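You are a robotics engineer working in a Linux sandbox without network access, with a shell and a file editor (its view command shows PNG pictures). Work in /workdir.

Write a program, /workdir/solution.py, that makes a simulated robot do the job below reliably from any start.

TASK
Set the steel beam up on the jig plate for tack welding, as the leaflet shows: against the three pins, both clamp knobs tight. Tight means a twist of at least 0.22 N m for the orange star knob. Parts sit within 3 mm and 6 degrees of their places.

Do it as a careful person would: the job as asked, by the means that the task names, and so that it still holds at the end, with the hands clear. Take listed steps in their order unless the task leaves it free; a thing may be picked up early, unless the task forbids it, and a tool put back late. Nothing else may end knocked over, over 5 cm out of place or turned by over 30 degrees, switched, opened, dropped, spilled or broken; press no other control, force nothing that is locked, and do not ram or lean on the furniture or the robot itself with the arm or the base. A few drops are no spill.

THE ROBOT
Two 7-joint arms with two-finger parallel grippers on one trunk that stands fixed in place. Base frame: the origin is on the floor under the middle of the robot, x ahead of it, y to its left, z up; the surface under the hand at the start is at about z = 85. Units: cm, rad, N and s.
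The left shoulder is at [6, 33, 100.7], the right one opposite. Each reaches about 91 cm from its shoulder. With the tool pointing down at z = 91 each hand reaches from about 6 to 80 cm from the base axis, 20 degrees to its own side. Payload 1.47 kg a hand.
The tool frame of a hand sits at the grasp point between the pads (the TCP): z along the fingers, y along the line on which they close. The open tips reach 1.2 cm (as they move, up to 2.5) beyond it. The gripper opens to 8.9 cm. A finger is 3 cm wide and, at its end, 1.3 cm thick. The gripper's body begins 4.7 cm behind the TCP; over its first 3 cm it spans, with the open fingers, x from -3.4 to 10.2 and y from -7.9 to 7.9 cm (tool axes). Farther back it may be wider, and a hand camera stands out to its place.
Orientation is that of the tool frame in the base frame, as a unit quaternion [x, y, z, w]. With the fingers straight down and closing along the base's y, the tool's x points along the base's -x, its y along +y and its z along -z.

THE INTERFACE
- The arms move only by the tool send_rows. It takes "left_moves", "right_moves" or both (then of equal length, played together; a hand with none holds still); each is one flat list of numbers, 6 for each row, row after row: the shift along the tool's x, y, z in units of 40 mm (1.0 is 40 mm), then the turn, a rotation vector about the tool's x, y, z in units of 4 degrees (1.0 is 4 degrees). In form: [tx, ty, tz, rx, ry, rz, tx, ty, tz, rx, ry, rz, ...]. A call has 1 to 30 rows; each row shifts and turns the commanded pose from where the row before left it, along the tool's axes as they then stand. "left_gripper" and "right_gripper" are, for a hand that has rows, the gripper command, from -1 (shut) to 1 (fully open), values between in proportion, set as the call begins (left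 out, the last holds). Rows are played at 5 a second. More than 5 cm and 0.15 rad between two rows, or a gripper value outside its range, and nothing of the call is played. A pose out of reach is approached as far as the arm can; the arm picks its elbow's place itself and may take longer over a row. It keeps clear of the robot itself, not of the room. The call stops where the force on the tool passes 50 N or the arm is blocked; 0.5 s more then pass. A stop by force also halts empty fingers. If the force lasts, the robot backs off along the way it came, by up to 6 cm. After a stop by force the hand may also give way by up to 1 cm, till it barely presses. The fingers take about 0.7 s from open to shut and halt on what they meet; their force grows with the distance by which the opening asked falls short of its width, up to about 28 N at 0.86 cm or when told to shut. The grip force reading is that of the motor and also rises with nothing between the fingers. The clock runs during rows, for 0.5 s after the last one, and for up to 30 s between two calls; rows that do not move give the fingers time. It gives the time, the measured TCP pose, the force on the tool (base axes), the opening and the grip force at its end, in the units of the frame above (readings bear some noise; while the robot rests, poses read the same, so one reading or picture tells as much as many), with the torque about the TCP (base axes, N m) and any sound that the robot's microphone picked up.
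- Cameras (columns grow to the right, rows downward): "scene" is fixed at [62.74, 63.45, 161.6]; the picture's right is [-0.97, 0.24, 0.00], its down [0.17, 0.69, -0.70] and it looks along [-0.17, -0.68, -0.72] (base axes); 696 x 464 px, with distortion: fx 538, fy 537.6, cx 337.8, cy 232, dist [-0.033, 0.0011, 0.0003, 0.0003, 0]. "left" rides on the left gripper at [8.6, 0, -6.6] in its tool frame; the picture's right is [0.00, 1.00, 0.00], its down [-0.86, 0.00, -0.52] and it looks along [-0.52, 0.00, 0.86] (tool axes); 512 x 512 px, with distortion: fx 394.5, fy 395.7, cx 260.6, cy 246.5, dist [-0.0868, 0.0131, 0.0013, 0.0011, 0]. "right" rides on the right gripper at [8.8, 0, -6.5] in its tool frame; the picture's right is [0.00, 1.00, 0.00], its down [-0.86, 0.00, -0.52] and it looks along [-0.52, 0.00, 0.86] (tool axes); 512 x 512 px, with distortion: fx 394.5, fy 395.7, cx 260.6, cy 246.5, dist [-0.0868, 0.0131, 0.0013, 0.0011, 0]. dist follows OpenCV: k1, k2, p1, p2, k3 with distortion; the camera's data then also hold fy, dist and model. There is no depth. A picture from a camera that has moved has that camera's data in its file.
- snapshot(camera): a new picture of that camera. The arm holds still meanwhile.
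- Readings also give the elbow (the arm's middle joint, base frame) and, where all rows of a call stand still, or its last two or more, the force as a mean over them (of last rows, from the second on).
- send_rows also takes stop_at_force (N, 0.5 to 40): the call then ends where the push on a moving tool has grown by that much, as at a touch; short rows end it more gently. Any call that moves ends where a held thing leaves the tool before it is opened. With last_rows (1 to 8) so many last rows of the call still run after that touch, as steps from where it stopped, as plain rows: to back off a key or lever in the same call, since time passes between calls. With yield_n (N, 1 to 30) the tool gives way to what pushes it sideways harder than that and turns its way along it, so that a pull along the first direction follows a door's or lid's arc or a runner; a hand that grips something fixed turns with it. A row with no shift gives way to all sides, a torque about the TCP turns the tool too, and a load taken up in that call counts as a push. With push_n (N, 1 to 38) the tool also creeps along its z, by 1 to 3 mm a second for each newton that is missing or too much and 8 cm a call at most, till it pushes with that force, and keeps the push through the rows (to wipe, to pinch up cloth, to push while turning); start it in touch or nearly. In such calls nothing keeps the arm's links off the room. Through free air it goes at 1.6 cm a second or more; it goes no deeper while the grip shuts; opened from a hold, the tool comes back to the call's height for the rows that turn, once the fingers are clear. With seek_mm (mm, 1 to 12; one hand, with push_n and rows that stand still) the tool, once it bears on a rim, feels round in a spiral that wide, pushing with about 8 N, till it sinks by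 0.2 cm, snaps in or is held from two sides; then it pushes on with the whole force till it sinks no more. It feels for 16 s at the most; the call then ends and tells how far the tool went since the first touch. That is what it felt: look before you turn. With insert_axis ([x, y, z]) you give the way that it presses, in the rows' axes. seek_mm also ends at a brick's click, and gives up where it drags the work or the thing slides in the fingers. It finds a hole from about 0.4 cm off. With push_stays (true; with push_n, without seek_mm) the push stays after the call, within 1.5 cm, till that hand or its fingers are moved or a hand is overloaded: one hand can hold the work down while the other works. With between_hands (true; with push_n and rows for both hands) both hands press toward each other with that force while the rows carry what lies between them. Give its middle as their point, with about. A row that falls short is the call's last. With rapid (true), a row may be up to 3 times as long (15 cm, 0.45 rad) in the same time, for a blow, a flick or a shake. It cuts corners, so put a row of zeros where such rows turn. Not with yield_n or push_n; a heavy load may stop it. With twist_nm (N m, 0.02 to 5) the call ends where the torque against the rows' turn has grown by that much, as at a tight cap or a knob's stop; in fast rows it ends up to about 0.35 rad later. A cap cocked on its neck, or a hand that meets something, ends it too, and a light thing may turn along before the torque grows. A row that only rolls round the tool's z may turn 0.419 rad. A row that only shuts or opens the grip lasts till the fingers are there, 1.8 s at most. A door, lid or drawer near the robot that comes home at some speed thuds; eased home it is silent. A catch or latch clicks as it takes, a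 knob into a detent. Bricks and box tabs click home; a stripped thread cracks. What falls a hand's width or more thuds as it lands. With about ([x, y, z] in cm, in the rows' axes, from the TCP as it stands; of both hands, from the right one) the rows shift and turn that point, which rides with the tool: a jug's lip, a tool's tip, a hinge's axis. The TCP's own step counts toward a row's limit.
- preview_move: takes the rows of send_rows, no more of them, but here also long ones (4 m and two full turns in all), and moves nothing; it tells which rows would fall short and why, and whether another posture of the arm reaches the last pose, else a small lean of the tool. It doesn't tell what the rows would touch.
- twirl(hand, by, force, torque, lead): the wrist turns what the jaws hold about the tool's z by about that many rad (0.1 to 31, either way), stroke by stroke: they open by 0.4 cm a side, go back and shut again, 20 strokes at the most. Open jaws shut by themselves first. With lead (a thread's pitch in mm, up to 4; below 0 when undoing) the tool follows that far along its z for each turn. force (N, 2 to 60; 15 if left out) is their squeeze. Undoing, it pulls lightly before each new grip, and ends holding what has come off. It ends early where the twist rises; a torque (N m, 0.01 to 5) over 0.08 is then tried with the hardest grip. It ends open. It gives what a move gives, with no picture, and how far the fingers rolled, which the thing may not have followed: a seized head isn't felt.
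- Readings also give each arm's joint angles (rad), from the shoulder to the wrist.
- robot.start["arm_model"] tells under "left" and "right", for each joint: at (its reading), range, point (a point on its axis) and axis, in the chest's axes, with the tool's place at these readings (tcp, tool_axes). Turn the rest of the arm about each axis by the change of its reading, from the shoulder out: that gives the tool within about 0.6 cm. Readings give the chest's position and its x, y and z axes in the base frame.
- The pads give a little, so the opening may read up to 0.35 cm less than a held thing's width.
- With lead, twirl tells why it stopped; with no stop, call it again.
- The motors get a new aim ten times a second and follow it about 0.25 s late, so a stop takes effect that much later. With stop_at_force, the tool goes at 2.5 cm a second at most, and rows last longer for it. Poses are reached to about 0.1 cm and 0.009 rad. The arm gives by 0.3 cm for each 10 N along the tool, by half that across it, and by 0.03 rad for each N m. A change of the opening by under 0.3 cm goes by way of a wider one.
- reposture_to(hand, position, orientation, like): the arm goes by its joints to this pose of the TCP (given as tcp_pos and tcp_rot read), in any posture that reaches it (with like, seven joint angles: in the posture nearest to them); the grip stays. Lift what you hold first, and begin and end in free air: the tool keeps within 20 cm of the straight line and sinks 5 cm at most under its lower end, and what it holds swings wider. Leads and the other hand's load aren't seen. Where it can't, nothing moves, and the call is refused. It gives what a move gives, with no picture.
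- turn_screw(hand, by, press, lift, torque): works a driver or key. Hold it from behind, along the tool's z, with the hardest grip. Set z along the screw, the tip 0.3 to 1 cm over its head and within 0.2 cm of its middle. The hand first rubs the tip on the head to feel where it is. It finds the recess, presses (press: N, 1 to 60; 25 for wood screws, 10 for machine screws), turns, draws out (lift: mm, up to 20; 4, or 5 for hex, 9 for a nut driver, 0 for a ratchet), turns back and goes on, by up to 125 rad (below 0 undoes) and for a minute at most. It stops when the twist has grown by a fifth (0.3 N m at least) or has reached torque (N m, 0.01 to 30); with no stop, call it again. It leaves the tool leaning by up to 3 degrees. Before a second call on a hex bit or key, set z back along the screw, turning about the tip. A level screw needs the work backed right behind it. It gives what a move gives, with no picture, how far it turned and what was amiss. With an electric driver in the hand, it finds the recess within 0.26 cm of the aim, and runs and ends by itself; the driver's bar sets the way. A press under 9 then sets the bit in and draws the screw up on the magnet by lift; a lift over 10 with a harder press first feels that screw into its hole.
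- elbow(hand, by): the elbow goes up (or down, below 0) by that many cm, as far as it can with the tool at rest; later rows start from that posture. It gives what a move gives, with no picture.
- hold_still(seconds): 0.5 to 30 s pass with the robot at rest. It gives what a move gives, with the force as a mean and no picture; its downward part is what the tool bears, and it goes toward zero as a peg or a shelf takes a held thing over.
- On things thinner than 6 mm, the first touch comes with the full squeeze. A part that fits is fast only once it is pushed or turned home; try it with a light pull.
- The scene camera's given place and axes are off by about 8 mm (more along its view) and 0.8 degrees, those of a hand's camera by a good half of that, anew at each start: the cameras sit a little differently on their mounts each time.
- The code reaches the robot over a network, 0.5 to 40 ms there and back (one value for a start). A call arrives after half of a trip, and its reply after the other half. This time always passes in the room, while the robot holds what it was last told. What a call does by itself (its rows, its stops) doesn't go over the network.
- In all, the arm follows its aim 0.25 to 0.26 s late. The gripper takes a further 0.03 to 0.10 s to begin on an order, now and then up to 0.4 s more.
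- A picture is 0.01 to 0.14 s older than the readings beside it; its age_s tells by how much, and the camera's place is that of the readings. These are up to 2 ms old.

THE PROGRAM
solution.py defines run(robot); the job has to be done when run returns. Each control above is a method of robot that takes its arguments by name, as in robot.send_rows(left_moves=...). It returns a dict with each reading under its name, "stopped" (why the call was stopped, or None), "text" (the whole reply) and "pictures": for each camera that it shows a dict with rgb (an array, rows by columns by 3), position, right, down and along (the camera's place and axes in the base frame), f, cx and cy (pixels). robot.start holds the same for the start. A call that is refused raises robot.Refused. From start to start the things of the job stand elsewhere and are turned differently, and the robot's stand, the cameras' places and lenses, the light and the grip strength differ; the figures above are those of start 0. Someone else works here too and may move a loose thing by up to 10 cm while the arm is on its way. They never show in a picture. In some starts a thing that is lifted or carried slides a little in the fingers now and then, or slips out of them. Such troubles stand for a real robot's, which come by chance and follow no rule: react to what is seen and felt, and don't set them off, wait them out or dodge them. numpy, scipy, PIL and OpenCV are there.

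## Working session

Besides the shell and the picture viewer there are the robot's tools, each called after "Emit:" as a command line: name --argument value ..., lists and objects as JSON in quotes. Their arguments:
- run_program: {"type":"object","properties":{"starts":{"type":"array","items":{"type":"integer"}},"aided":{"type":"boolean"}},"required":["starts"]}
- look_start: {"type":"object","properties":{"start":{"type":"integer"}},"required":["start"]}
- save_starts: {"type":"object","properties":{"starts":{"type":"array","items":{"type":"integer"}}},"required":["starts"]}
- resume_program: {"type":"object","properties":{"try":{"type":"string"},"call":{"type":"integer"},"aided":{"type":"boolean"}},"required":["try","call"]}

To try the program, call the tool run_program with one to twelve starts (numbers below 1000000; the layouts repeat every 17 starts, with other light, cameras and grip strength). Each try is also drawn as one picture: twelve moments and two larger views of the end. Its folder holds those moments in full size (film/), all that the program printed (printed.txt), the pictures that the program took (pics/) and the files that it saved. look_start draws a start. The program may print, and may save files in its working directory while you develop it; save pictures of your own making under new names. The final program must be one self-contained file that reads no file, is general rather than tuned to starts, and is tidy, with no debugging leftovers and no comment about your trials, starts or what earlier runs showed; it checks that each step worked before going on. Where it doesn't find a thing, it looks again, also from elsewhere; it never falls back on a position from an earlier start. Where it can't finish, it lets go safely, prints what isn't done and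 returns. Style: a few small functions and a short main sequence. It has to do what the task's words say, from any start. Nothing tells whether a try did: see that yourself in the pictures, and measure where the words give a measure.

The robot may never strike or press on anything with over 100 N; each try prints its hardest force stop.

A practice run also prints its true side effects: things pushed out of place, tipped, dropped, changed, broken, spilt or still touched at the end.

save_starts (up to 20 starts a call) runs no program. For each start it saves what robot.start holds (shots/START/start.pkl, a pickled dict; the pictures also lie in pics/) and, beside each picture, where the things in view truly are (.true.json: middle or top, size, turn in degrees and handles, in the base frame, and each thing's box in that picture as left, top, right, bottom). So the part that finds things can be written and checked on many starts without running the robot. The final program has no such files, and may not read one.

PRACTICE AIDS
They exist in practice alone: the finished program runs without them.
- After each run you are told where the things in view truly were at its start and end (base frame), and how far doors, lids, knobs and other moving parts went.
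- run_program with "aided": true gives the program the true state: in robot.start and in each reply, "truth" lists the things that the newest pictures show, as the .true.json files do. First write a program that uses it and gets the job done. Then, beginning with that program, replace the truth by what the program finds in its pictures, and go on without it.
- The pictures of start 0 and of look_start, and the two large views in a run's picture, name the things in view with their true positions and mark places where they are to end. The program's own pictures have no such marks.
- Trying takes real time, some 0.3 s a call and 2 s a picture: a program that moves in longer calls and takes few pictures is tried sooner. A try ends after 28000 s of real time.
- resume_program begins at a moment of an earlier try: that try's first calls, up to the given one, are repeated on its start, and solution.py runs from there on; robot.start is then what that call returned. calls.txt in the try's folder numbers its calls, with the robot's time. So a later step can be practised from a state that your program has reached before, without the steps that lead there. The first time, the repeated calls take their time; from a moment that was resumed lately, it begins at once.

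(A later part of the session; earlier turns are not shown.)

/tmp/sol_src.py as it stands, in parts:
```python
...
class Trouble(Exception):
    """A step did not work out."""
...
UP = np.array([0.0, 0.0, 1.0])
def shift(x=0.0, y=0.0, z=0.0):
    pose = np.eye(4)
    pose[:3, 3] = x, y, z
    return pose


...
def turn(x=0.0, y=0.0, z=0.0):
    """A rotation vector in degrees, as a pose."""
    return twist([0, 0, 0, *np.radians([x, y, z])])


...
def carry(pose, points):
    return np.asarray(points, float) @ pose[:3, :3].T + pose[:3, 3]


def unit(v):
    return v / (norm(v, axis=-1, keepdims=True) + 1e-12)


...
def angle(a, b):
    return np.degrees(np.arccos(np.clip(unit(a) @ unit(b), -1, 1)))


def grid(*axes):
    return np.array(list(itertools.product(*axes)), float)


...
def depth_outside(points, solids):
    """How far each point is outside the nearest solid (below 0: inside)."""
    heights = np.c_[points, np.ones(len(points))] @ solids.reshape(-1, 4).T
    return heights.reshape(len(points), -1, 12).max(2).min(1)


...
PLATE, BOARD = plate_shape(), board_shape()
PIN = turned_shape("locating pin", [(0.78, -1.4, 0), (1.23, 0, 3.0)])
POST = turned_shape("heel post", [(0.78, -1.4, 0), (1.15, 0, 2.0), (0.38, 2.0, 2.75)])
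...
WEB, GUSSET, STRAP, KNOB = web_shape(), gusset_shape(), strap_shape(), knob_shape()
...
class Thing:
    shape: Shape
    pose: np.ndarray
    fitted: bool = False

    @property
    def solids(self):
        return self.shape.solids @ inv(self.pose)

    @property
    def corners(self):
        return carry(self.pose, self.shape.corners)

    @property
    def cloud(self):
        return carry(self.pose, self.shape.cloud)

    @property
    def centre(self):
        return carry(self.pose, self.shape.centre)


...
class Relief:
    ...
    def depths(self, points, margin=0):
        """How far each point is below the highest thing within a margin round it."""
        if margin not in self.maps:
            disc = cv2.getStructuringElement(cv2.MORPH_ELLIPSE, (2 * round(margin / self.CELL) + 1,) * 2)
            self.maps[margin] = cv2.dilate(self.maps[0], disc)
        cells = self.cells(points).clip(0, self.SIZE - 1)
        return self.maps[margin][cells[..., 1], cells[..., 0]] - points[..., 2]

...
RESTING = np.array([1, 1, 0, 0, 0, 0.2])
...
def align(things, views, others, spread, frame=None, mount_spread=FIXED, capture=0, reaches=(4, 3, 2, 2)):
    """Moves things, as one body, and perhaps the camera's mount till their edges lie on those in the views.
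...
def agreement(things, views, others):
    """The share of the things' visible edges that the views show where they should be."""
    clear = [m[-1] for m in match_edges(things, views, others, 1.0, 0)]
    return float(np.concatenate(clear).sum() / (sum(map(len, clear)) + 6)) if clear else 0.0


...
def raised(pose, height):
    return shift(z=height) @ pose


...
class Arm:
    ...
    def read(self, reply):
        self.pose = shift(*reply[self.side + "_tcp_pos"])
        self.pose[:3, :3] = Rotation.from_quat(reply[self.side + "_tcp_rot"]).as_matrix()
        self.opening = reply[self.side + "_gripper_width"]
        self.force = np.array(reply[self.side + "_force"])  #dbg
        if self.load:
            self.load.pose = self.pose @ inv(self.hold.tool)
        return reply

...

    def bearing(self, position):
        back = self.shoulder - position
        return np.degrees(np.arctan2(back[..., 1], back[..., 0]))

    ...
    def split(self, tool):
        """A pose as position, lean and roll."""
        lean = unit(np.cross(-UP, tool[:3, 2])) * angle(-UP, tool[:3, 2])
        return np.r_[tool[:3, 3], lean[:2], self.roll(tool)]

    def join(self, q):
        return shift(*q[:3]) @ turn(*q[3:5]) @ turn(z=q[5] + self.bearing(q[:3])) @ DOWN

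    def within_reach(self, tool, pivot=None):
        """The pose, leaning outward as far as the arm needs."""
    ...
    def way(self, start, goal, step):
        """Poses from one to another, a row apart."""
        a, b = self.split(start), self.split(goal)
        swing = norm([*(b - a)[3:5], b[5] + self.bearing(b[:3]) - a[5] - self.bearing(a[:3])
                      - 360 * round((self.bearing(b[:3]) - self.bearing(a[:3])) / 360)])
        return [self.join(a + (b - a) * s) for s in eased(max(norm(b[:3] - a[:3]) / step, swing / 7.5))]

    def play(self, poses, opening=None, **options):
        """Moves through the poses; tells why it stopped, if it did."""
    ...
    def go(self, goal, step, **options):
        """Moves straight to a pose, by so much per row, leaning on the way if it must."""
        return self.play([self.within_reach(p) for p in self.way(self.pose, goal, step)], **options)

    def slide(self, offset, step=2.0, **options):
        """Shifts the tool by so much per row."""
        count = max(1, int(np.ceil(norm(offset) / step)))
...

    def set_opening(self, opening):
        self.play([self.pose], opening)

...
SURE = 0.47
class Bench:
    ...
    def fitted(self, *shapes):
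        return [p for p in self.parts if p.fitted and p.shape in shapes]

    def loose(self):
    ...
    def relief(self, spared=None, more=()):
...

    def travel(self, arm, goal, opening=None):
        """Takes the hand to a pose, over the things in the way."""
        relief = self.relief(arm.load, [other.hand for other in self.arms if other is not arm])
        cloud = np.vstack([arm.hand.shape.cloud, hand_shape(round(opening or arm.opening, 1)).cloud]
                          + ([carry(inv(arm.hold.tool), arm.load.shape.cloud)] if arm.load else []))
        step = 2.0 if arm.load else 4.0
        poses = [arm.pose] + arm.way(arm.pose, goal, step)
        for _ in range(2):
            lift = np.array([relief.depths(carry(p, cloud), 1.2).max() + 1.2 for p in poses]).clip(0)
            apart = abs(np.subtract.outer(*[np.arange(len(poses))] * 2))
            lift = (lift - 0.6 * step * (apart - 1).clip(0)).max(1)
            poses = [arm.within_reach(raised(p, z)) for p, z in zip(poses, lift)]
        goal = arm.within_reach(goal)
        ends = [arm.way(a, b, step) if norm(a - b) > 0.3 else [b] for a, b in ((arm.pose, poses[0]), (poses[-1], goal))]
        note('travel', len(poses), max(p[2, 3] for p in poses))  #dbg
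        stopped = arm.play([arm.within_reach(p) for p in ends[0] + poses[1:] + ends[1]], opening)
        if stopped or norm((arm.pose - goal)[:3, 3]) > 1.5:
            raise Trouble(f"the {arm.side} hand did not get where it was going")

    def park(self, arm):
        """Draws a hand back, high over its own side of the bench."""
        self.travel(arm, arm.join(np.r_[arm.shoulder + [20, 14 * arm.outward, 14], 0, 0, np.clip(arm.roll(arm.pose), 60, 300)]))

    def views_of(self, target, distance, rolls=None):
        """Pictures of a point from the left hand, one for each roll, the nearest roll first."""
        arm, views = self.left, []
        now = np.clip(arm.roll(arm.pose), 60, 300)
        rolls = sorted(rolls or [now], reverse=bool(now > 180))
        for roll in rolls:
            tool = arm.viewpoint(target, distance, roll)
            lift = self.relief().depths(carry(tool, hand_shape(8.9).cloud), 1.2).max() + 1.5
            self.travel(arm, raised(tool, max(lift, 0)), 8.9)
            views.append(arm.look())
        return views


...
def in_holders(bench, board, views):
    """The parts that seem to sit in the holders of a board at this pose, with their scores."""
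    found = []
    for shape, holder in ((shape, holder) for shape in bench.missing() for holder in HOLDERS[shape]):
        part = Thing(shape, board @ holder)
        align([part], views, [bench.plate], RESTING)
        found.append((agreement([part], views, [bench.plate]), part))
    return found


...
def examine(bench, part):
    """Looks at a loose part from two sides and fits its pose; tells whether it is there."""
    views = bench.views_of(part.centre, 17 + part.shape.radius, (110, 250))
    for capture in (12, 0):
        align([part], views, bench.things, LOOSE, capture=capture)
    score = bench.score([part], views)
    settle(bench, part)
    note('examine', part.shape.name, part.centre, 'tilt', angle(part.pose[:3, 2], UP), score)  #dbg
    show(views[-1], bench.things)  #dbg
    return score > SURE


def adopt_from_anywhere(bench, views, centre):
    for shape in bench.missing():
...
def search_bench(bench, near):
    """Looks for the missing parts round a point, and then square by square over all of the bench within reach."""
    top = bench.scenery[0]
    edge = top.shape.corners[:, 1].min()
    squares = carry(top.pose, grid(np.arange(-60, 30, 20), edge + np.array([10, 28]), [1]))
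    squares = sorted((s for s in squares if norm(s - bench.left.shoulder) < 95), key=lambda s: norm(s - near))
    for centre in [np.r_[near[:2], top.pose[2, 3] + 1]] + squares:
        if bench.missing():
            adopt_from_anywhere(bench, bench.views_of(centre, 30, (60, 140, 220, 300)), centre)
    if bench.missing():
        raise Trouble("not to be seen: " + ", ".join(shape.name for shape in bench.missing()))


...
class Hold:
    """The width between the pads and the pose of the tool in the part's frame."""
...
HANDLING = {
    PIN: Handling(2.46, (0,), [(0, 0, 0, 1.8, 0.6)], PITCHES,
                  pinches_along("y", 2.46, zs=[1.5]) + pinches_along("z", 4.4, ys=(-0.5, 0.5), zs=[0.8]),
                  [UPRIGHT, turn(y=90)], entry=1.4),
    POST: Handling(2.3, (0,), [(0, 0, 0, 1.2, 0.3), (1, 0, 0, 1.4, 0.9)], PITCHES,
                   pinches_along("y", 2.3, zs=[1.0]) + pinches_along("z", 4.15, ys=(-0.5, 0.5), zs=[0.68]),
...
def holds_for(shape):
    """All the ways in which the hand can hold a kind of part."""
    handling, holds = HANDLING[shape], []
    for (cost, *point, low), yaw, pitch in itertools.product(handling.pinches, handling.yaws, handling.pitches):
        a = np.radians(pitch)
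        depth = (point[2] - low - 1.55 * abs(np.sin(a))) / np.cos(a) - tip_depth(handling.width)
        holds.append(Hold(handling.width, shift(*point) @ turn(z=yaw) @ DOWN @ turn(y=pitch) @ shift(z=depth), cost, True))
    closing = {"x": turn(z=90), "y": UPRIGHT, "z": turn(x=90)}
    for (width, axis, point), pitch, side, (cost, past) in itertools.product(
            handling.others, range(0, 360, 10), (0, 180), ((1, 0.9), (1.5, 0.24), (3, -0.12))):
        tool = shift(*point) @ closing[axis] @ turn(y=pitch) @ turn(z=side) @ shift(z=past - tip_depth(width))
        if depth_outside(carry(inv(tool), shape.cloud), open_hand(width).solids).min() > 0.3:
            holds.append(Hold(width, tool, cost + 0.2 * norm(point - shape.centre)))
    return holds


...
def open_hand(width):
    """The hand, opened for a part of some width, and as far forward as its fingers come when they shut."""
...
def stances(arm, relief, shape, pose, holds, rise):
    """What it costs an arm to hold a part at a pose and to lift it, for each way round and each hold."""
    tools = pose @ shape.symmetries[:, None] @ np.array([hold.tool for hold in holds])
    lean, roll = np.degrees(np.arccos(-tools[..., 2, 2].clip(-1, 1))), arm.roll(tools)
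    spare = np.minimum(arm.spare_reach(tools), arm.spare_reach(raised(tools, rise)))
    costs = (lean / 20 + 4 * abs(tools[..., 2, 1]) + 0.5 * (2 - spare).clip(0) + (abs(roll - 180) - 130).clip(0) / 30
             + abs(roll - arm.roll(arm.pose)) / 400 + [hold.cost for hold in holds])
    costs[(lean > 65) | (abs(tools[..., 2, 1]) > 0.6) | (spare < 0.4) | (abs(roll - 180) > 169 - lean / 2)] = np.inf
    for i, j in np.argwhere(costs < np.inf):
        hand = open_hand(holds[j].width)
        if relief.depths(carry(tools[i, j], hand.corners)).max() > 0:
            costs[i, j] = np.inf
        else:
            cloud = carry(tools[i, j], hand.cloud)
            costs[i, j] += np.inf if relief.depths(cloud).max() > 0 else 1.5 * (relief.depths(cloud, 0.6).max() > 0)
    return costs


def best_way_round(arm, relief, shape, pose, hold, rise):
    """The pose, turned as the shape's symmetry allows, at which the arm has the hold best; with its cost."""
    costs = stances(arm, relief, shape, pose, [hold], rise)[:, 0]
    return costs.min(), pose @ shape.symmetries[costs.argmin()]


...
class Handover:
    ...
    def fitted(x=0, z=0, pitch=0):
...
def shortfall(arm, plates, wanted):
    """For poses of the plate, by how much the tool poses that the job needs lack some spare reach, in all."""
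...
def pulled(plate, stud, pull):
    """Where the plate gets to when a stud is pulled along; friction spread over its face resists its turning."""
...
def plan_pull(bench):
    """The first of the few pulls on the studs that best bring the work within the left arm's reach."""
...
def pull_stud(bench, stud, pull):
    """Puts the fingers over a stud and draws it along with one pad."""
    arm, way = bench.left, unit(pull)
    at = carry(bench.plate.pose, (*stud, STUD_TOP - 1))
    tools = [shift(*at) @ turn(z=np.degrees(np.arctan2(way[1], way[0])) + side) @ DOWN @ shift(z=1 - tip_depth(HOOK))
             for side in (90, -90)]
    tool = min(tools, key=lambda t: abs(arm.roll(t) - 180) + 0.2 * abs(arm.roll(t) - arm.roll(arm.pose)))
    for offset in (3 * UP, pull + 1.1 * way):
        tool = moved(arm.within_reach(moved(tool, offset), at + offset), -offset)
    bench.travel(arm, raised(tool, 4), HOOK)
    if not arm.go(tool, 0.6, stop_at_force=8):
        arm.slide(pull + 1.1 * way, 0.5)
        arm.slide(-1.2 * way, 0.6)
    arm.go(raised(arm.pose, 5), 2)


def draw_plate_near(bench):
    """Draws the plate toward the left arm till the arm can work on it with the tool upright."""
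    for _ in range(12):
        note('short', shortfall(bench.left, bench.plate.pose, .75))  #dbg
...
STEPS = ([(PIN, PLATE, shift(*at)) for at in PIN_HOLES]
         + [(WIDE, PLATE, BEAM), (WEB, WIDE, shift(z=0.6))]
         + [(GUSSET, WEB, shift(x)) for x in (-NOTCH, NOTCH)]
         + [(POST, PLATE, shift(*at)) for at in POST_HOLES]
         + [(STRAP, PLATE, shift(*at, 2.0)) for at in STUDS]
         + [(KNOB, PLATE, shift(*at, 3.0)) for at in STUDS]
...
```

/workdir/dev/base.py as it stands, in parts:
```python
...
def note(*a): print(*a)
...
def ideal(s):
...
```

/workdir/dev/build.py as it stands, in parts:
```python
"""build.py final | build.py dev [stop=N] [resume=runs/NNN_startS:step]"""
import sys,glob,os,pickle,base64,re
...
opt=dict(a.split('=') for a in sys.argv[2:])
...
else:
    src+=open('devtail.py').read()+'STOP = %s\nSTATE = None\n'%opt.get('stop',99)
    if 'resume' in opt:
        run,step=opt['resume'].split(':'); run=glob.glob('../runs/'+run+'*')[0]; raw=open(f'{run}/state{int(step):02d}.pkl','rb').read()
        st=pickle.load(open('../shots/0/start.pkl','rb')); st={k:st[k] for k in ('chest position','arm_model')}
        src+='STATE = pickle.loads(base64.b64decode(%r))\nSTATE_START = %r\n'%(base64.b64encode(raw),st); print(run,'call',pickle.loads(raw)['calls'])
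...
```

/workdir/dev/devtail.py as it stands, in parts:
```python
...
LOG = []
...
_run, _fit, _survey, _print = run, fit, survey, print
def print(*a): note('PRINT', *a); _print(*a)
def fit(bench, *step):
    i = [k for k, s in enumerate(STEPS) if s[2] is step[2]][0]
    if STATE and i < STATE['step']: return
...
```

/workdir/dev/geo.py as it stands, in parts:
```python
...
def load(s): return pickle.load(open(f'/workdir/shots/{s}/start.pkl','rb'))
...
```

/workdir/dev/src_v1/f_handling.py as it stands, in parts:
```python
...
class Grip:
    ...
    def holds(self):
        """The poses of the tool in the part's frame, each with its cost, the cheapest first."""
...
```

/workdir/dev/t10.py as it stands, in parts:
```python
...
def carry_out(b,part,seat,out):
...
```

View /workdir/runs/015_start0/film.png

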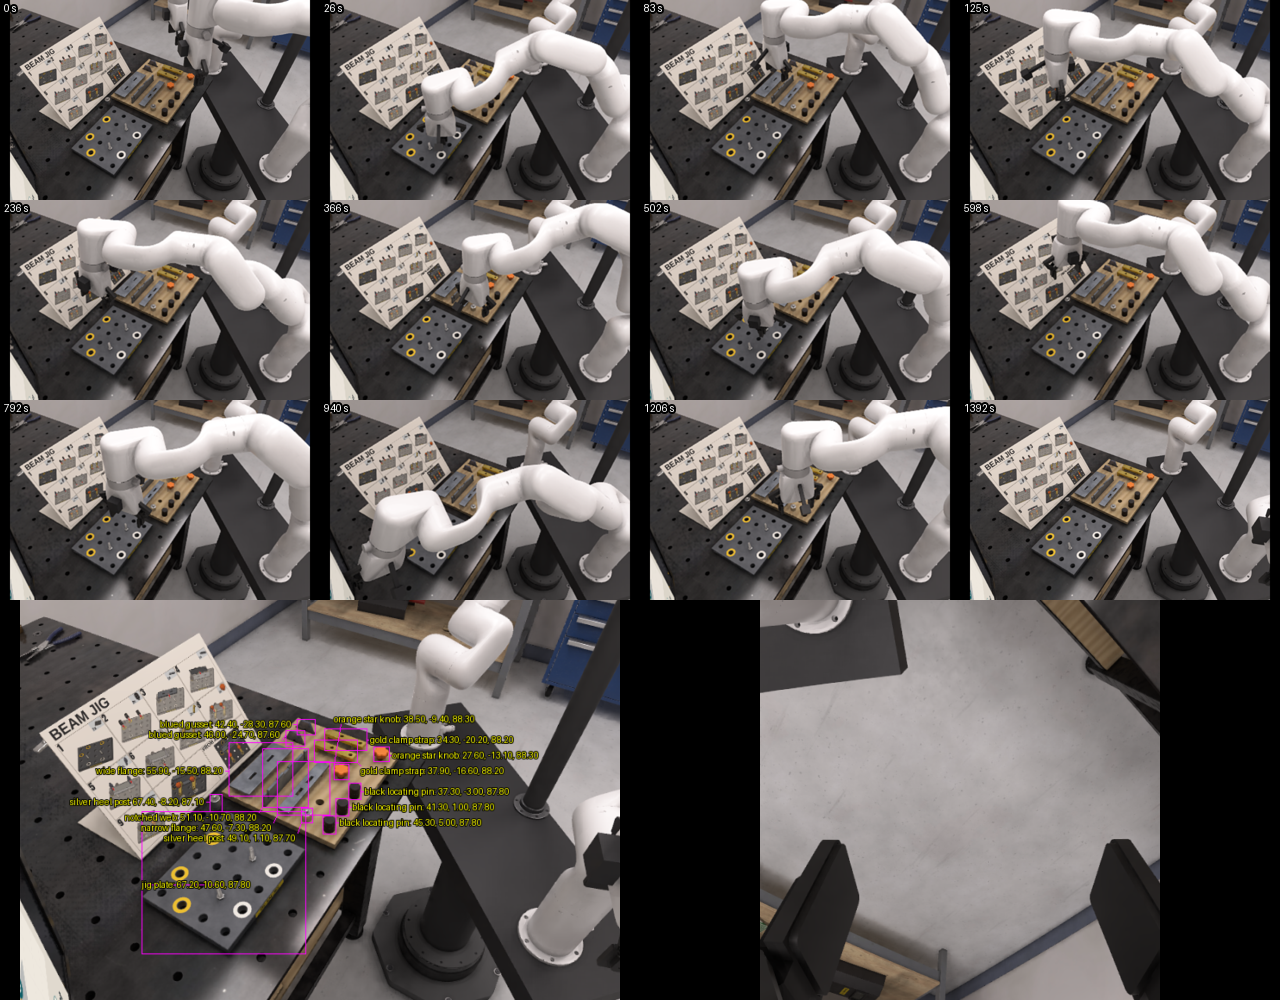

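```bash
cd /workdir/dev; grep -B3 "PRINT Looking" ../runs/015_start7/log.txt | head -4 | cut -c1-420; grep -B3 "PRINT Looking" ../runs/015_start0/log.txt | grep -v "^--" | cut -c1-360;  ./lg 015_start2 | tail -n +8 | cut -c1-170; grep -B3 "PRINT Stopped" ../runs/015_start2/log.txt | cut -c1-420; grep -n "GUSSET" src_v1/*.py | cut -c1-200; grep -n -A8 "def gusset_shape" src_v1/b*.py
```

```text
find_big parts board [51.27  8.86 87.02] 45.28 0.88
travel 16 112.34
      #16 t41.4 send_rows n17 {'left_gripper': 1.0} p[59.21, 6.01, 112.31] F[-0.6, -0.2, 0.0] T[0.04, 0.01, 0.0] w8.90 J[3.1, -0.9, -1.7, 0.8, -1.0, 2.0, 0.6] e119 left hand out of reach, approached as far as the arm can: row 14 (row 14: joint 1 at its end (1 is at the shoulder); short by 0.4 cm and 0.035 rad)
PRINT Looking again: the left hand did not get where it was going.
      #101 snapshot left age 0.021
travel 14 104.84
      #102 t478.1 send_rows n15 {'left_gripper': 1.0} p[83.33, 31.35, 102.62] F[-8.2, -2.4, 0.0] T[0.12, -0.61, 0.09] w8.91 J[0.5, 0.9, -0.9, 1.0, 0.8, 1.0, 1.6] e117 stops so far: 1, the hardest at 64 N | stopped in row 4 (left hand): the force on the tool passed its limit at 64 N (the readings are from after the stop); the commanded pose is now the measure
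PRINT Looking again: the left hand did not get where it was going.
      #207 snapshot left age 0.036
travel 13 104.83
      #208 t941.2 send_rows n14 {'left_gripper': 1.0} p[83.22, 30.9, 102.24] F[-11.8, -1.4, -2.4] T[0.0, -0.72, 0.3] w8.85 J[0.4, 0.9, -0.9, 0.9, 0.8, 1.1, 1.7] e116 stops so far: 2, the hardest at 66 N | stopped in row 4 (left hand): the force on the tool passed its limit at 66 N (the readings are from after the stop); the commanded pose is now the measured
PRINT Looking again: the left hand did not get where it was going.
likeliest gusset 0.41 [ 47.95 -11.78  87.75]
travel 16 105.08
      #312 t1386.3 send_rows n17 {'left_gripper': 1.0} p[83.19, 30.21, 103.31] F[-16.2, -6.8, 4.2] T[0.61, -1.41, 0.25] w8.70 J[0.4, 0.9, -0.8, 0.9, 0.7, 1.1, 1.8] e116 stops so far: 3, the hardest at 70 N | stopped in row 17 (left hand): the force on the tool passed its limit at 70 N (the readings are from after the stop); the commanded pose is now the meas
PRINT Looking again: the left hand did not get where it was going.
found locating pin [-13.03 -11.52   0.  ] -0.00 0.76
found locating pin [ -7.42 -11.53   0.  ] -0.00 0.78
found locating pin [ -1.79 -11.54   0.  ] -0.00 0.78
found heel post [-13.    -6.01   0.  ] -0.00 0.75
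found heel post [-7.43 -6.02  0.  ] -0.00 0.70
found wide flange [-6.01 10.49  0.9 ] 0.02 0.78
found web [-6.04  3.68 -1.  ] 0.00 0.60
found narrow flange [-6.   -1.21  0.9 ] -0.01 0.83
found clamp strap [ 7.49 -0.49  1.4 ] 0.08 0.80
found clamp strap [12.51 -0.5   1.4 ] 0.02 0.81
found star knob [ 12.35 -11.28   0.  ] 0.43 0.65
likeliest gusset 0.50 [61.61  1.17 90.11]
examine gusset [62.92  1.97 91.72] tilt 71.46 0.28
likeliest star knob 0.68 [44.46  4.07 88.33]
examine star knob [44.56  4.11 88.31] tilt 0.00 0.69
likeliest gusset 0.53 [63.99  2.71 90.78]
examine gusset [63.64  1.79 91.12] tilt 33.26 0.52
likeliest gusset 0.48 [70.54 -8.1  88.15]
examine gusset [70.67 -8.13 87.08] tilt 72.33 0.23
likeliest gusset 0.55 [ 68.7  -10.44  87.55]
examine gusset [69.06 -9.7  87.21] tilt 82.03 0.21
likeliest gusset 0.56 [88.02  8.17 87.54]
examine gusset [87.82  8.27 87.02] tilt 105.87 0.48
short 12.49
pull ((5 -2.50) [-3.83  3.21  0.  ]) expect [74.22 23.48 86.91] -144.82
relocate jig plate [77.8  21.29 86.91] -134.65 0.08
relocate jig plate [75.51 22.25 86.91] -140.84 0.98
short 7.02
pull ((-5 -2.50) [-0.52  2.95  0.  ]) expect [75.35 25.06 86.91] -136.86
relocate jig plate [75.47 22.34 86.91] -140.48 0.98
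short 6.81
pull ((-5 -2.50) [-2.3   1.93  0.  ]) expect [73.81 24.03 86.91] -133.54
relocate jig plate [75.33 22.28 86.91] -138.41 0.32
relocate jig plate [74.79 22.9  86.91] -138.50 0.98
short 5.05
pull ((-5 -2.50) [-1.5  2.6  0. ]) expect [73.81 25.32 86.91] -132.89
relocate jig plate [74.57 23.32 86.91] -137.06 0.98
short 4.46
pull ((-5 -2.50) [-1.15  0.96  0.  ]) expect [73.74 24.18 86.91] -133.63
relocate jig plate [74.46 23.38 86.91] -136.69 0.98
short 4.22
pull ((5 -2.50) [-2.3   1.93  0.  ]) expect [72.3  24.74 86.91] -142.67
relocate jig plate [74.47 23.18 86.91] -135.93 0.14
relocate jig plate [73.35 23.84 86.91] -139.62 0.97
short 2.17
pull ((-5 -2.50) [-3.83  3.21  0.  ]) expect [70.58 26.72 86.91] -128.24
relocate jig plate [73.28 23.78 86.91] -140.16 0.10
relocate jig plate [71.57 25.25 86.91] -134.14 0.98
short 0.00
=== step 0 locating pin call 130 t 471.20 cpu 248.70
plan locating pin left 1.56 width 2.46 final [ 55.8   15.97  90.39 -14.    -0.05 109.1 ] NoneType
take locating pin [ 0.07 -0.07  0.  ] 0.85
gripped [ 0.06  0.03 -0.05] 2.46 [-0.4  1.3 -1. ] False
follow jig plate [-0.    0.01  0.  ] -0.07 0.83
load [-0.06 -0.01  0.04] [ 0.   -1.04 -0.  ] px 0.90 0.50 0.63
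lined up [ 0.01 -0.    0.48] [-0.13 -0.22 -0.04]
lower [ 0.05 -0.03  0.  ] [-0.6 -0.4  3.6] False
follow jig plate [-0.02  0.01  0.  ] -0.04 0.82
confirm locating pin [ 0.03  0.   -0.02] [-0.02  0.54 -0.  ] 0.82
=== step 1 locating pin call 144 t 496.00 cpu 252.35
plan locating pin left 0.48 width 2.46 final [ 51.84  11.59  90.09  -0.     0.   175.25] NoneType
take locating pin [0.11 0.03 0.  ] 0.74
gripped [-0.03 -0.01  0.02] 2.46 [-1.  -0.7  0.9] False
follow jig plate [-0.01  0.01  0.  ] 0.01 0.83
load [-0.17 -0.01  0.1 ] [ 0.01 -1.9   0.  ] px 2.20 0.39 0.65
lined up [-0.01 -0.01  0.61] [-0.36 -0.07 -0.25]
lower [ 0.04 -0.06  0.01] [0.2 1.4 1. ] True
follow jig plate [ 0.02 -0.01  0.  ] -0.09 0.78
confirm locating pin [ 0.09 -0.04 -0.04] [-0.11  0.08  0.  ] 0.81
=== step 2 locating pin call 159 t 519.80 cpu 256.17
plan locating pin left 1.53 width 2.46 final [ 47.49   7.51  90.39   3.67 -13.51 226.79] NoneType
take locating pin [0.14 0.08 0.  ] 0.86
gripped [ 0.03 -0.1  -0.01] 2.47 [ 0.  -1.2  1.1] False
follow jig plate [ 0.02 -0.04  0.  ] 0.31 0.79
load [-0.09 -0.02  0.04] [ 0.01 -1.23 -0.  ] px 1.47 0.54 0.63
lined up [ 0.09 -0.13  0.14] [ 0.   -0.19 -0.13]
lower [0.09 0.01 0.04] [1.9 1.2 0.4] True
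follow jig plate [-0.04 -0.02  0.  ] -0.05 0.79
confirm locating pin [ 0.05  0.01 -0.02] [-0.09  0.29  0.  ] 0.84
=== step 3 wide flange call 175 t 545.00 cpu 259.17
plan wide flange right 13.32 width 5.60  [ 64.36  -7.04  89.46   0.    -0.   201.26] Handover
gripped [-0.06  0.02 -0.03] 5.60 [-1.  -2.4 -0.2] False
handover [ 50.39   1.26 104.59  92.77   0.94 169.86] [ 54.43   4.37 106.81 -87.22  -0.89 184.26]
gripped [-0.1  -0.05 -0.03] 5.60 [-0.5 -0.4  0.3] False
follow jig plate [-0.08 -0.01  0.  ] -0.53 0.58
load [ 0.02  0.01 -0.09] [ 0.01 -0.39 -0.5 ] px 3.38 0.38 0.67
lined up [-0.05  0.    0.55] [ 0.15 -0.06  0.02]
lower [-0.4  -0.01 -0.06] [-1.3  1.1  3. ] False
slide [0.12 3.54 0.54] [0.3 1.  1.6] True
slide [0.05 3.53 0.54] [0.2 0.6 3.3] True
follow jig plate [ 0.06 -0.02  0.  ] 0.43 0.61
confirm wide flange [ 0.12 -0.01  0.08] [ 0.01 -0.63 -0.11] 0.81
=== step 4 web call 201 t 612.40 cpu 271.24
PRINT Trying again: there is no way to get hold of the web.
relocate jig plate [71.57 25.27 86.91] -134.13 0.94
follow wide flange [-0.2  -0.22  0.  ] -0.20 0.83
PRINT Stopped: the left hand did not get where it was going. Not set in: web, gusset, gusset, heel post, heel post, clamp strap, clamp strap, star knob, star knob, narrow
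end t 640.40 calls 212 real 1109.49 cpu 280.00
follow wide flange [-0.2  -0.22  0.  ] -0.20 0.83
travel 10 112.37
      #209 t634.6 send_rows n11 {'left_gripper': 1.0} p[63.05, 7.85, 111.53] F[0.2, -0.4, 0.7] T[-0.02, -0.01, -0.02] w8.89 J[3.1, -0.9, -1.7, 0.8, -1.0, 1.9, 1.4] e118 left hand out of reach, approached as far as the arm can: row 9 (row 9: joint 1 at its end (1 is at the shoulder); short by 1.7 cm and 0.035 rad)
PRINT Stopped: the left hand did not get where it was going. Not set in: web, gusset, gusset, heel post, heel post, clamp strap, clamp strap, star knob, star knob, narrow flange
src_v1/b_shapes.py:122:WEB, GUSSET, STRAP, KNOB = web_shape(), gusset_shape(), strap_shape(), knob_shape()
src_v1/e_bench.py:9:    GUSSET: [shift(x, 10, -1.6) for x in (7.5, 12.5)],
src_v1/f_handling.py:31:    GUSSET: Grip(0.6, (90,), [(0, 0, 0, 3.9, 3.3)], PITCHES, entry=2.3, over=5.8, short=1.35),
src_v1/f_handling.py:101:    for group in ([bench.plate] + bench.fitted(PIN, POST, STRAP, KNOB), bench.fitted(WIDE, WEB, GUSSET)):
src_v1/g_job.py:5:         + [(GUSSET, WEB, shift(x)) for x in (-NOTCH, NOTCH)]
89:def gusset_shape():
90-    half = [(0.35, 2.3), (0.35, 0), (2.7, 0), (2.7, 0.3), (1.3, 4.4)]
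91-    outline = np.array([(-0.3, y, z) for y, z in half + [(-y, z) for y, z in half[::-1]]])
92-    return Shape("gusset", [np.vstack([outline, outline + [0.6, 0, 0]])], prism(outline, [0.6, 0, 0]),
93-                 folds=2, spacing=0.2)
94-
95-
96-def strap_shape():
97-    outline = [(-1.08, y, z) for y, z in [(-6.2, 0), (3.35, 0), (3.35, -1.4), (4.25, -1.4), (4.25, 1), (-6.2, 1)]]
```

```bash
cd /workdir/dev; for r in 015_start7 015_start2; do grep -o "#[0-9]* t[0-9.]* [a-z_]* n[0-9]*\|p\[[^]]*\]\|J\[[^]]*\] e[0-9]*" ../runs/$r/log.txt | paste - - - | awk '{print}' > /tmp/$r.txt; done; head -14 /tmp/015_start7.txt | cut -c1-150; echo; awk 'NR>128' /tmp/015_start2.txt | grep -v " n[0-9]\s" | tail -22 | cut -c1-150; python - <<'EOF'
import pickle,numpy as np
d=pickle.load(open('../shots/0/start.pkl','rb'))
for k,v in d['arm_model']['left'].items(): print(k,np.round(v,2).tolist())
print([l for l in d['text'].split('\n') if 'allow' in l])
EOF
```

```text
#1 t4.9 send_rows n21	p[25.98, -47.04, 114.69]	J[-0.0, -0.8, -0.3, 2.1, -0.2, 1.8, -1.8] e125
#2 t11.2 send_rows n14	p[72.56, 28.19, 103.41]	J[2.9, -1.0, -2.2, 0.6, -0.8, 1.8, -1.5] e115
#4 t16.3 send_rows n17	p[75.41, 33.38, 104.13]	J[2.9, -0.9, -2.3, 0.7, -0.6, 1.6, 0.2] e116
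#6 t20.4 send_rows n17	p[71.46, 38.38, 103.52]	J[2.8, -0.9, -2.4, 0.7, -0.5, 1.7, 1.8] e116
#8 t23.6 send_rows n7	p[63.37, 33.02, 94.94]	J[2.5, -0.5, -2.3, 1.6, -0.4, 1.2, 1.9] e125
#9 t24.7 send_rows n3	p[63.38, 32.93, 91.34]	J[2.5, -0.5, -2.3, 1.7, -0.4, 1.1, 1.9] e124
#10 t27.2 send_rows n16	p[63.35, 33.02, 89.34]	J[2.5, -0.5, -2.3, 1.7, -0.4, 1.1, 1.9] e124
#11 t28.4 send_rows n3	p[63.37, 32.95, 94.38]	J[2.5, -0.5, -2.3, 1.6, -0.4, 1.2, 1.9] e125
#12 t31.6 send_rows n10	p[66.92, 46.61, 115.93]	J[2.6, -0.7, -2.4, 0.6, -0.5, 1.8, 1.6] e120
#14 t37.3 send_rows n11	p[54.08, 19.01, 111.95]	J[2.5, -0.2, -2.1, 1.5, -0.2, 1.6, 1.7] e129
#16 t41.4 send_rows n17	p[59.21, 6.01, 112.31]	J[3.1, -0.9, -1.7, 0.8, -1.0, 2.0, 0.6] e119
#17 t42.8 send_rows n4	p[26.0, -47.01, 114.69]	J[-0.0, -0.8, -0.3, 2.1, -0.2, 1.8, -1.8] e125
#18 t49.9 send_rows n15	p[72.64, 28.28, 103.57]	J[2.9, -1.1, -1.7, 0.6, -1.2, 1.9, -1.4] e114
#20 t55.1 send_rows n17	p[75.3, 33.31, 104.12]	J[2.8, -1.1, -1.7, 0.6, -1.2, 1.7, 0.3] e114

#185 t582.8 send_rows n10	p[54.63, 4.32, 106.97]	J[2.4, -0.3, -2.2, 2.0, 1.5, 1.2, -1.1] e128
#190 t594.0 send_rows n26	p[26.03, -46.84, 114.67]	J[-0.8, -0.7, 0.1, 2.1, 0.1, 1.7, -0.1] e126
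#191 t600.7 send_rows n24	p[72.53, 21.8, 90.73]	J[2.9, -0.9, -2.4, 1.0, -0.6, 1.4, -1.9] e115
#205 t625.7 send_rows n12	p[71.82, 20.36, 103.5]	J[3.0, -0.9, -2.4, 0.7, -0.6, 1.6, -1.0] e117
#207 t631.0 send_rows n22	p[73.0, 29.86, 103.75]	J[3.0, -0.9, -2.5, 0.6, -0.5, 1.7, 1.3] e116
#209 t634.6 send_rows n11	p[63.05, 7.85, 111.53]	J[3.1, -0.9, -1.7, 0.8, -1.0, 1.9, 1.4] e118
#212 t640.4 send_rows n17	p[26.21, 47.3, 114.76]	J[1.1, -1.3, -0.5, 2.0, -0.7, 2.2, 2.2] e114
at [0.93, -0.29, -0.25, 1.87, -0.07, 1.55, -2.45]
range [[-3.05, 3.05], [-2.02, 2.06], [-3.05, 3.05], [-0.05, 3.16], [-3.05, 3.05], [-1.66, 3.11], [-3.05, 3.05]]
point [[6.0, 33.0, 0.0], [6.0, 33.0, 0.0], [1.0, 39.7, 28.08], [4.96, 36.58, 29.53], [31.9, 15.15, 36.47], [31.9, 15.15, 36.47], [37.77, 10.32, 26.77]]
axis [[0.0, 0.0, -1.0], [0.8, 0.6, 0.0], [0.17, -0.23, -0.96], [0.63, 0.77, -0.07], [-0.77, 0.63, 0.02], [0.64, 0.77, 0.0], [0.0, 0.0, 1.0]]Traceback (most recent call last):
  File "<stdin>", line 3, in <module>
    return _wrapfunc(a, 'round', decimals=decimals, out=out)
    return _wrapit(obj, method, *args, **kwds)
    result = getattr(arr, method)(*args, **kwds)
numpy._core._exceptions._UFuncOutputCastingError: Cannot cast ufunc 'multiply' output from dtype('float64') to dtype('bool') with casting rule 'same_kind'
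```

```bash
cd /workdir/dev; ./lg 015_start2 '^short 12' '^short 5.05' 200 | grep -v "^travel\|^reloc"; cat src_v1/e_bench.py | grep -n -A14 "def .*holders\|def find_parts" | head -50
```

```text
short 12.49
pull ((5 -2.50) [-3.83  3.21  0.  ]) expect [74.22 23.48 86.91] -144.82
#68 t316.4 n7 {'g': -0.46} p[72.52, 19.92, 95.11] F[-1.0, -0.3, 0.2] T[0.03, 0.02, -0.01] w2.39 e114 
#69 t318.8 n8 {'stop_at_force': 8} p[72.64, 19.1, 90.96] F[0.1, -0.3, 0.1] T[-0.03, -0.02, 0.01] w2.39 e113 
#70 t322.0 n13 {} p[68.69, 21.23, 91.54] F[26.4, -23.4, 0.2] T[-0.24, -0.29, -0.19] w2.99 e118 
#71 t323.4 n2 {} p[69.09, 21.28, 91.39] F[5.9, -12.3, 3.5] T[-0.18, -0.11, -0.05] w2.64 e117 
#72 t324.9 n4 {} p[68.71, 22.21, 96.02] F[0.7, -0.6, -0.4] T[0.01, 0.01, 0.0] w2.36 e118 
#73 t327.8 n7 {'g': 1.0} p[77.39, 26.31, 103.38] F[0.4, 0.2, -0.3] T[-0.03, 0.05, 0.01] w8.88 e113 
#75 t333.2 n22 {'g': 1.0} p[75.46, 16.73, 103.66] F[0.7, -0.1, 0.2] T[0.01, -0.01, 0.02] w8.88 e116 
short 7.02
pull ((-5 -2.50) [-0.52  2.95  0.  ]) expect [75.35 25.06 86.91] -136.86
#77 t339.9 n16 {'g': -0.46} p[77.49, 27.27, 94.9] F[0.0, 1.1, -0.3] T[0.03, 0.0, 0.0] w2.34 e111 
#78 t342.1 n8 {'stop_at_force': 8} p[77.62, 27.48, 91.24] F[0.4, 0.3, 0.6] T[-0.01, -0.02, 0.02] w2.34 e112 
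#79 t344.5 n9 {} p[77.38, 28.45, 91.21] F[15.6, -29.3, -3.3] T[-0.14, -0.1, 0.1] w2.92 e113 
#80 t345.4 n2 {} p[77.4, 28.33, 91.24] F[11.9, -20.4, -2.3] T[-0.1, -0.08, 0.06] w2.72 e112 
#81 t346.9 n4 {} p[77.14, 30.24, 96.22] F[-0.4, 0.7, -0.1] T[0.0, -0.05, 0.02] w2.36 e112 
#82 t350.3 n10 {'g': 1.0} p[75.62, 27.18, 103.58] F[0.4, 0.3, 0.2] T[-0.01, 0.0, 0.0] w8.86 e115 
#84 t355.9 n22 {'g': 1.0} p[74.05, 17.37, 103.6] F[0.6, -0.2, 1.2] T[-0.02, 0.0, -0.03] w8.86 e115 
short 6.81
pull ((-5 -2.50) [-2.3   1.93  0.  ]) expect [73.81 24.03 86.91] -133.54
#86 t363.9 n21 {'g': -0.46} p[77.8, 27.58, 94.97] F[-0.2, 0.2, 0.0] T[0.01, 0.01, 0.01] w2.38 e111 
#87 t366.2 n8 {'stop_at_force': 8} p[77.46, 27.33, 91.13] F[-1.1, 0.4, -0.4] T[0.02, -0.03, 0.02] w2.38 e111 
#88 t369.1 n9 {} p[75.26, 28.1, 91.62] F[23.7, -18.5, 2.4] T[-0.17, -0.31, -0.24] w2.98 e115 
#89 t370.0 n2 {} p[75.62, 28.15, 91.49] F[6.2, -11.4, 3.1] T[-0.11, -0.14, -0.15] w2.63 e114 
#90 t371.4 n4 {} p[75.52, 29.24, 96.15] F[1.2, -0.4, 0.9] T[0.02, 0.01, 0.01] w2.40 e114 
#91 t374.0 n6 {'g': 1.0} p[75.52, 27.53, 103.62] F[-1.0, 0.3, -0.3] T[0.01, 0.03, -0.02] w8.87 e115 
#93 t379.5 n22 {'g': 1.0} p[73.92, 17.37, 103.48] F[1.1, -0.1, -0.8] T[0.03, -0.02, 0.01] w8.87 e116 
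short 5.05
173:def find_in_holders(bench, views):
174-    """Tries the board's holders, with the board either way round."""
175-    ways = []
176-    for pose in (bench.board.pose, bench.board.pose @ turn(z=180)):
177-        found = [refined(bench, s, pose @ holder, views) for s, holders in HOLDERS.items() for holder in holders]
178-        ways.append((sum(score for score, _ in found), pose, found))
179-    note('holders', [[round(s, 2) for s, _ in w[2]] for w in ways])  #dbg
180-    _, bench.board.pose, found = max(ways, key=lambda way: way[0])
181-    take_best(bench, found)
182-
183-
184-def find_anywhere(bench, views):
185-    """Searches the board and the bench for the parts that are still missing."""
186-    if not missing(bench):
187-        return
```

```bash
cd /workdir/dev; python - <<'EOF'
def sub(p,*pairs):
    s=open(p).read()
    for a,b in zip(pairs[::2],pairs[1::2]):
        assert s.count(a)==1,(p,a,s.count(a)); s=s.replace(a,b)
    open(p,'w').write(s)
open('sub.py','w').write('''def sub(p,*pairs):
    import glob
    p=glob.glob('/workdir/dev/src/'+p+'*')[0] if '.' not in p else p
    s=open(p).read()
    for a,b in zip(pairs[::2],pairs[1::2]):
        assert s.count(a)==1,(p,a,s.count(a)); s=s.replace(a,b)
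    open(p,'w').write(s)
def between(p,a,b,new):
    import glob
    p=glob.glob('/workdir/dev/src/'+p+'*')[0] if '.' not in p else p
    s=open(p).read(); i=s.index(a); j=s.index(b,i+1) if b else len(s)
    open(p,'w').write(s[:i]+new+s[j:])
''')
from sub import *
sub('d','''        self.force = np''','''        self.joints = np.array(reply[self.side + "_joint angles"])
        self.force = np''',
'''    def set_opening(self''','''    def face_forward(self):
        """Takes the posture in which the elbow leans toward the hand; the hand comes back to its pose."""
        toward = np.radians(self.bearing(self.pose[:3, 3]) % 360 - 180)
        like = [-self.outward * toward, 0.2, 0, 1.6, 0, 1.4, self.joints[6]]
        self.read(self.robot.reposture_to(hand=self.side, position=self.pose[:3, 3].tolist(), like=list(map(float, like)),
                                          orientation=Rotation.from_matrix(self.pose[:3, :3]).as_quat().tolist()))

    def set_opening(self''',
'''    def bearing(self''','''    @property
    def easy_roll(self):
        return np.clip(self.roll(self.pose), 60, 300)

    def bearing(self''')
sub('e','''    def travel(self, arm, goal, opening=None):
        """Takes the hand to a pose, over the things in the way."""''','''    def cross(self, arm, goal, opening=None):
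        """Moves the hand toward a pose, over the things in the way."""''',
'''        stopped = arm.play([arm.within_reach(p) for p in ends[0] + poses[1:] + ends[1]], opening)
        if stopped or norm((arm.pose - goal)[:3, 3]) > 1.5:
''','''        if arm.play([arm.within_reach(p) for p in ends[0] + poses[1:] + ends[1]], opening):
            raise Trouble(f"the {arm.side} hand met something on its way")

    def travel(self, arm, goal, opening=None):
        """Takes the hand to a pose, by way of a better posture if the shoulder winds toward its end."""
        self.cross(arm, goal, opening)
        if abs(arm.joints[0]) > 2.2:
            near = arm.shoulder + 47 * unit((goal[:3, 3] - arm.shoulder) * [1, 1, 0]) + 13 * UP
            self.cross(arm, arm.join(np.r_[near, 0, 0, arm.easy_roll]))
            arm.face_forward()
            self.cross(arm, goal)
        if norm((arm.pose - arm.within_reach(goal))[:3, 3]) > 1.5:
''',
"0, 0, np.clip(arm.roll(arm.pose), 60, 300)]))\n\n    def views_of","0, 0, arm.easy_roll]))\n\n    def views_of",
'''        now = np.clip(arm.roll(arm.pose), 60, 300)
        rolls = sorted(rolls or [now], reverse=bool(now > 180))
        for roll in rolls:
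''','''        for roll in sorted(rolls or [arm.easy_roll], reverse=bool(arm.easy_roll > 180)):
''',
"0, 0, np.clip(arm.roll(arm.pose), 60, 300)]))\n    bench.travel(arm, raised(tool, 3), 0)","0, 0, arm.easy_roll]))\n    bench.travel(arm, raised(tool, 3), 0)",
'''    found = []
    for shape, holder in''','''    found, others = [], [bench.plate, Thing(BOARD, board)]
    for shape, holder in''',
'''        align([part], views, [bench.plate], RESTING)
        found.append((agreement([part], views, [bench.plate]), part))''','''        align([part], views, others, RESTING)
        found.append((agreement([part], views, others), part))''',
'''    return score > SURE


def adopt_from_anywhere''','''    return score > 0.54


def adopt_from_anywhere''',
'''    top = bench.scenery[0]
    edge = top.shape.corners[:, 1].min()
    squares = carry(top.pose, grid(np.arange(-60, 30, 20), edge + np.array([10, 28]), [1]))
    squares = sorted((s for s in squares if norm(s - bench.left.shoulder) < 95), key=lambda s: norm(s - near))
    for centre in [np.r_[near[:2], top.pose[2, 3] + 1]] + squares:
''','''    top = bench.scenery[0].pose
    first = carry(top, carry(inv(top), near).clip((-38, -14, 1), (12, 14, 1)))
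    for centre in [first] + sorted(carry(top, grid((-38, -16, 6), (-9, 9), [1])), key=lambda c: norm(c - near)):
''',"and then square by square over all of the bench within reach","and then square by square in front of the leaflet")
between('f','    for i, j in np.argwhere(costs < np.inf):\n        hand = open_hand','def best_way_round','''    widths = np.array([hold.width for hold in holds])
    for width in set(widths):
        hand = open_hand(width)
        for points, margin, penalty in ((hand.corners, 0, np.inf), (hand.cloud, 0, np.inf), (hand.cloud, 0.6, 1.5)):
            tried = (costs < np.inf) & (widths == width)
            costs[tried] += np.where(relief.depths(carry(tools[tried], points), margin).max(1) > 0, penalty, 0)
    return costs


''')
sub('f','''        if depth_outside(carry(inv(tool), shape.cloud), open_hand(width).solids).min() > 0.3:
            holds.append(Hold(width, tool, cost + 0.2 * norm(point - shape.centre)))''','''        repeated = not shape.folds and axis == "z" and pitch
        if not repeated and depth_outside(carry(inv(tool), shape.cloud), open_hand(width).solids).min() > 0.3:
            holds.append(Hold(width, tool, cost + 0.2 * norm(point - shape.centre), shape in (PIN, POST) and axis == "y"))''')
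sub('a','''    return np.asarray(points, float) @ pose[:3, :3].T + pose[:3, 3]''','''    """Some points, moved by a pose (or by each of many)."""
    return np.asarray(points, float) @ pose[..., :3, :3].swapaxes(-1, -2) + (pose[:3, 3] if pose.ndim == 2 else pose[:, None, :3, 3])''')
between('h','    if not arm.go(tool, 0.6, stop_at_force=8):','    arm.go(raised(arm.pose, 5), 2)','''    if not arm.go(tool, 0.6, stop_at_force=8):
        start, sent = arm.pose, 0
        for _ in range(3):
            left_to_go = pull + 1.1 * way - (arm.pose - start)[:3, 3]
            if norm(left_to_go) < 0.4 or arm.slide(left_to_go, 0.5):
                break
            sent += left_to_go
        arm.slide((arm.pose - start)[:3, 3] - sent - 0.8 * way if norm(arm.force) > 15 else -0.8 * way, 0.6)
''')
sub('h','''    """Puts the fingers over a stud and draws it along with one pad."""''','''    """Puts the fingers over a stud and draws it along with one pad, making up for what the arm gives."""''')
sub('d','''"_force"])  #dbg''','''"_force"])''')
sub('devtail.py',"def print(*a): note('PRINT', *a); _print(*a)","""def print(*a):
    note('PRINT', *a); _print(*a)
    if sum(l.startswith('PRINT') for l in LOG) > PATIENCE or a[0].startswith('Looking'): raise SystemExit""")
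sub('build.py',"""'STOP = %s\\nSTATE = None\\n'%opt.get('stop',99)""","""'STOP = %s\\nPATIENCE = %s\\nSTATE = None\\n'%(opt.get('stop',99),opt.get('patience',3))""")
EOF
cat > t17.py <<'EOF'
from t11 import *
import base,t10; base.note=lambda *a:0
rng=np.random.default_rng(int(sys.argv[1]))
for s in map(int,sys.argv[2:]):
    b=ideal(s)
    for k in range(12):
        p=shortfall(b.left,b.plate.pose,.75) and plan_pull(b)
        if not p: break
        b.plate.pose=pulled(b.plate.pose,*p)
    for shape,sup,place in STEPS:
        support=b.plate if sup is PLATE else b.fitted(sup)[0]; seat=support.pose@place
        part=min([p for p in b.loose() if p.shape is shape],key=lambda p:norm(p.centre-b.plate.centre))
        rel=b.relief(part); home=part.centre
        for n in range(300):
            rest=HANDLING[shape].rests[-1] if shape in (PIN,POST,KNOB) else HANDLING[shape].rests[rng.integers(len(HANDLING[shape].rests))]
            f=rng.uniform(0,1); pose=shift(*(home*f+(1-f)*seat[:3,3]+rng.normal(0,3,3)))@turn(z=rng.uniform(0,360))@rest@shift(*-shape.centre)
            cl=carry(pose,shape.cloud); d=rel.depths(cl); pose=raised(pose,d.max())
            if np.ptp(d+cl[:,2])<(.2 if n<200 else 1.2) and (d+cl[:,2]).min()>84: break
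        part.pose=pose; o=[]; t0=time.time(); at=carry(inv(b.board.pose),part.centre)
        try: t10.carry_out(b,part,seat,o)
        except Trouble as e: o.append('FAIL')
        print(s,shape.name,at,'tilt %.0f'%angle(pose[:3,2],UP),' '.join(o),'%.0fs'%(time.time()-t0),flush=True)
        part.pose,part.fitted=seat,True
EOF
export OMP_NUM_THREADS=1; (timeout 500 python t17.py 1 13 2 > /tmp/a.txt 2>&1 &  timeout 500 python t17.py 2 0 4 > /tmp/b.txt 2>&1; wait); cat /tmp/a.txt /tmp/b.txt
```

```text
13 locating pin [-19.64  -7.77  -0.77] tilt 90 r18 >(2,-6) 30 37s
13 locating pin [-11.3   -8.63   1.23] tilt 90 40 1s
13 locating pin [-10.77 -10.88   1.23] tilt 90 30 1s
13 wide flange [-30.26  -2.76   0.2 ] tilt 0 0 1s
13 web [-3.31 11.45  1.2 ] tilt 90 r20 HO 9s
13 gusset [-7.53 11.54  0.3 ] tilt 90 r0 >(-9,11) r0 HO 12s
13 gusset [8.91 8.47 0.3 ] tilt 90 r0 HO 6s
13 heel post [-34.77   1.37   1.05] tilt 90 FAIL 52s
13 heel post [-36.4   -6.42   1.05] tilt 90 l0 >(-7,8) 50 61s
13 clamp strap [0.08 3.87 0.56] tilt 8 1 1s
13 clamp strap [-6.26 -8.14  1.2 ] tilt 180 r0 HO 15s
13 star knob [-10.52  -5.89   1.47] tilt 53 l43 >(-6,-8) 0 26s
13 star knob [ -4.72 -12.85   1.47] tilt 53 r53 >(2,6) 0 25s
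13 narrow flange [-6.86 -3.02  0.3 ] tilt 0 0 2s
2 locating pin [-33.38  -5.88   1.13] tilt 90 30 0s
2 locating pin [-8.39 -9.09  1.23] tilt 90 l0 >(-11,-12) 30 43s
2 locating pin [-31.28  -9.93   1.13] tilt 90 50 1s
2 wide flange [-27.   -6.4   0.2] tilt 0 0 0s
2 web [-27.75  -8.13   0.8 ] tilt 90 FAIL 4s
2 gusset [-7.45  8.75  0.3 ] tilt 90 r0 HO 6s
2 gusset [6.96 8.41 0.3 ] tilt 90 l0 >(-6,5) r0 HO 13s
2 heel post [-27.44 -11.32   1.05] tilt 90 l0 >(11,8) l30 >(-2,-9) 0 88s
2 heel post [-7.36 -7.89  1.15] tilt 90 50 1s
2 clamp strap [-5.99 -6.77  1.2 ] tilt 180 l0 >(-8,7) r0 HO 22s
2 clamp strap [10.49  2.8   1.08] tilt 90 r10 HO 10s
2 star knob [-29.79 -12.62   1.37] tilt 53 FAIL 20s
2 star knob [ 9.11 -8.49  1.47] tilt 53 l3 >(3,-12) 0 21s
2 narrow flange [-8.88 -1.78  0.3 ] tilt 0 0 0s
0 locating pin [-29.13   2.3    1.13] tilt 90 r40 >(-10,-8) 14 37s
0 locating pin [-21.66   0.62   1.13] tilt 90 30 1s
0 locating pin [-31.03  -5.55   1.13] tilt 90 l0 >(2,-11) 30 43s
0 wide flange [-29.48   2.67   0.2 ] tilt 0 0 1s
0 web [-30.12   2.     0.8 ] tilt 90 FAIL 10s
0 gusset [ 7.9  10.41  0.3 ] tilt 90 r10 HO 8s
0 gusset [-10.09   6.4    0.3 ] tilt 90 r0 HO 6s
0 heel post [-23.23   6.71   1.05] tilt 90 r0 >(4,-12) 50 55s
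0 heel post [-24.33  -5.14   1.05] tilt 90 r0 >(-5,8) 50 58s
0 clamp strap [3.   4.69 1.08] tilt 90 r0 >(7,8) r30 HO 21s
0 clamp strap [2.58 1.5  1.08] tilt 90 r30 HO 11s
0 star knob [-31.21  -1.84   1.37] tilt 53 l26 >(5,-10) 0 23s
0 star knob [ 0.81 -8.68  1.47] tilt 53 l33 >(3,7) 0 25s
0 narrow flange [-10.41  -2.54   0.3 ] tilt 0 l0 >(-1,-8) 0 17s
4 locating pin [-26.04  -3.21   1.13] tilt 90 l40 >(2,-9) 14 39s
4 locating pin [-13.11 -10.79   1.23] tilt 90 30 1s
4 locating pin [-25.26  -8.35   1.13] tilt 90 r0 >(-0,-6) 40 47s
4 wide flange [-32.54  -9.86   0.2 ] tilt 0 0 0s
4 web [-4.44  6.04  1.2 ] tilt 90 r20 HO 13s
4 gusset [-1.87  4.29  0.3 ] tilt 90 FAIL 5s
4 gusset [3.48 6.81 0.3 ] tilt 90 r0 >(-7,8) r0 HO 14s
```

```bash
cd /workdir/dev; python build.py dev stop=11 patience=1
```

```text
1778 lines
```

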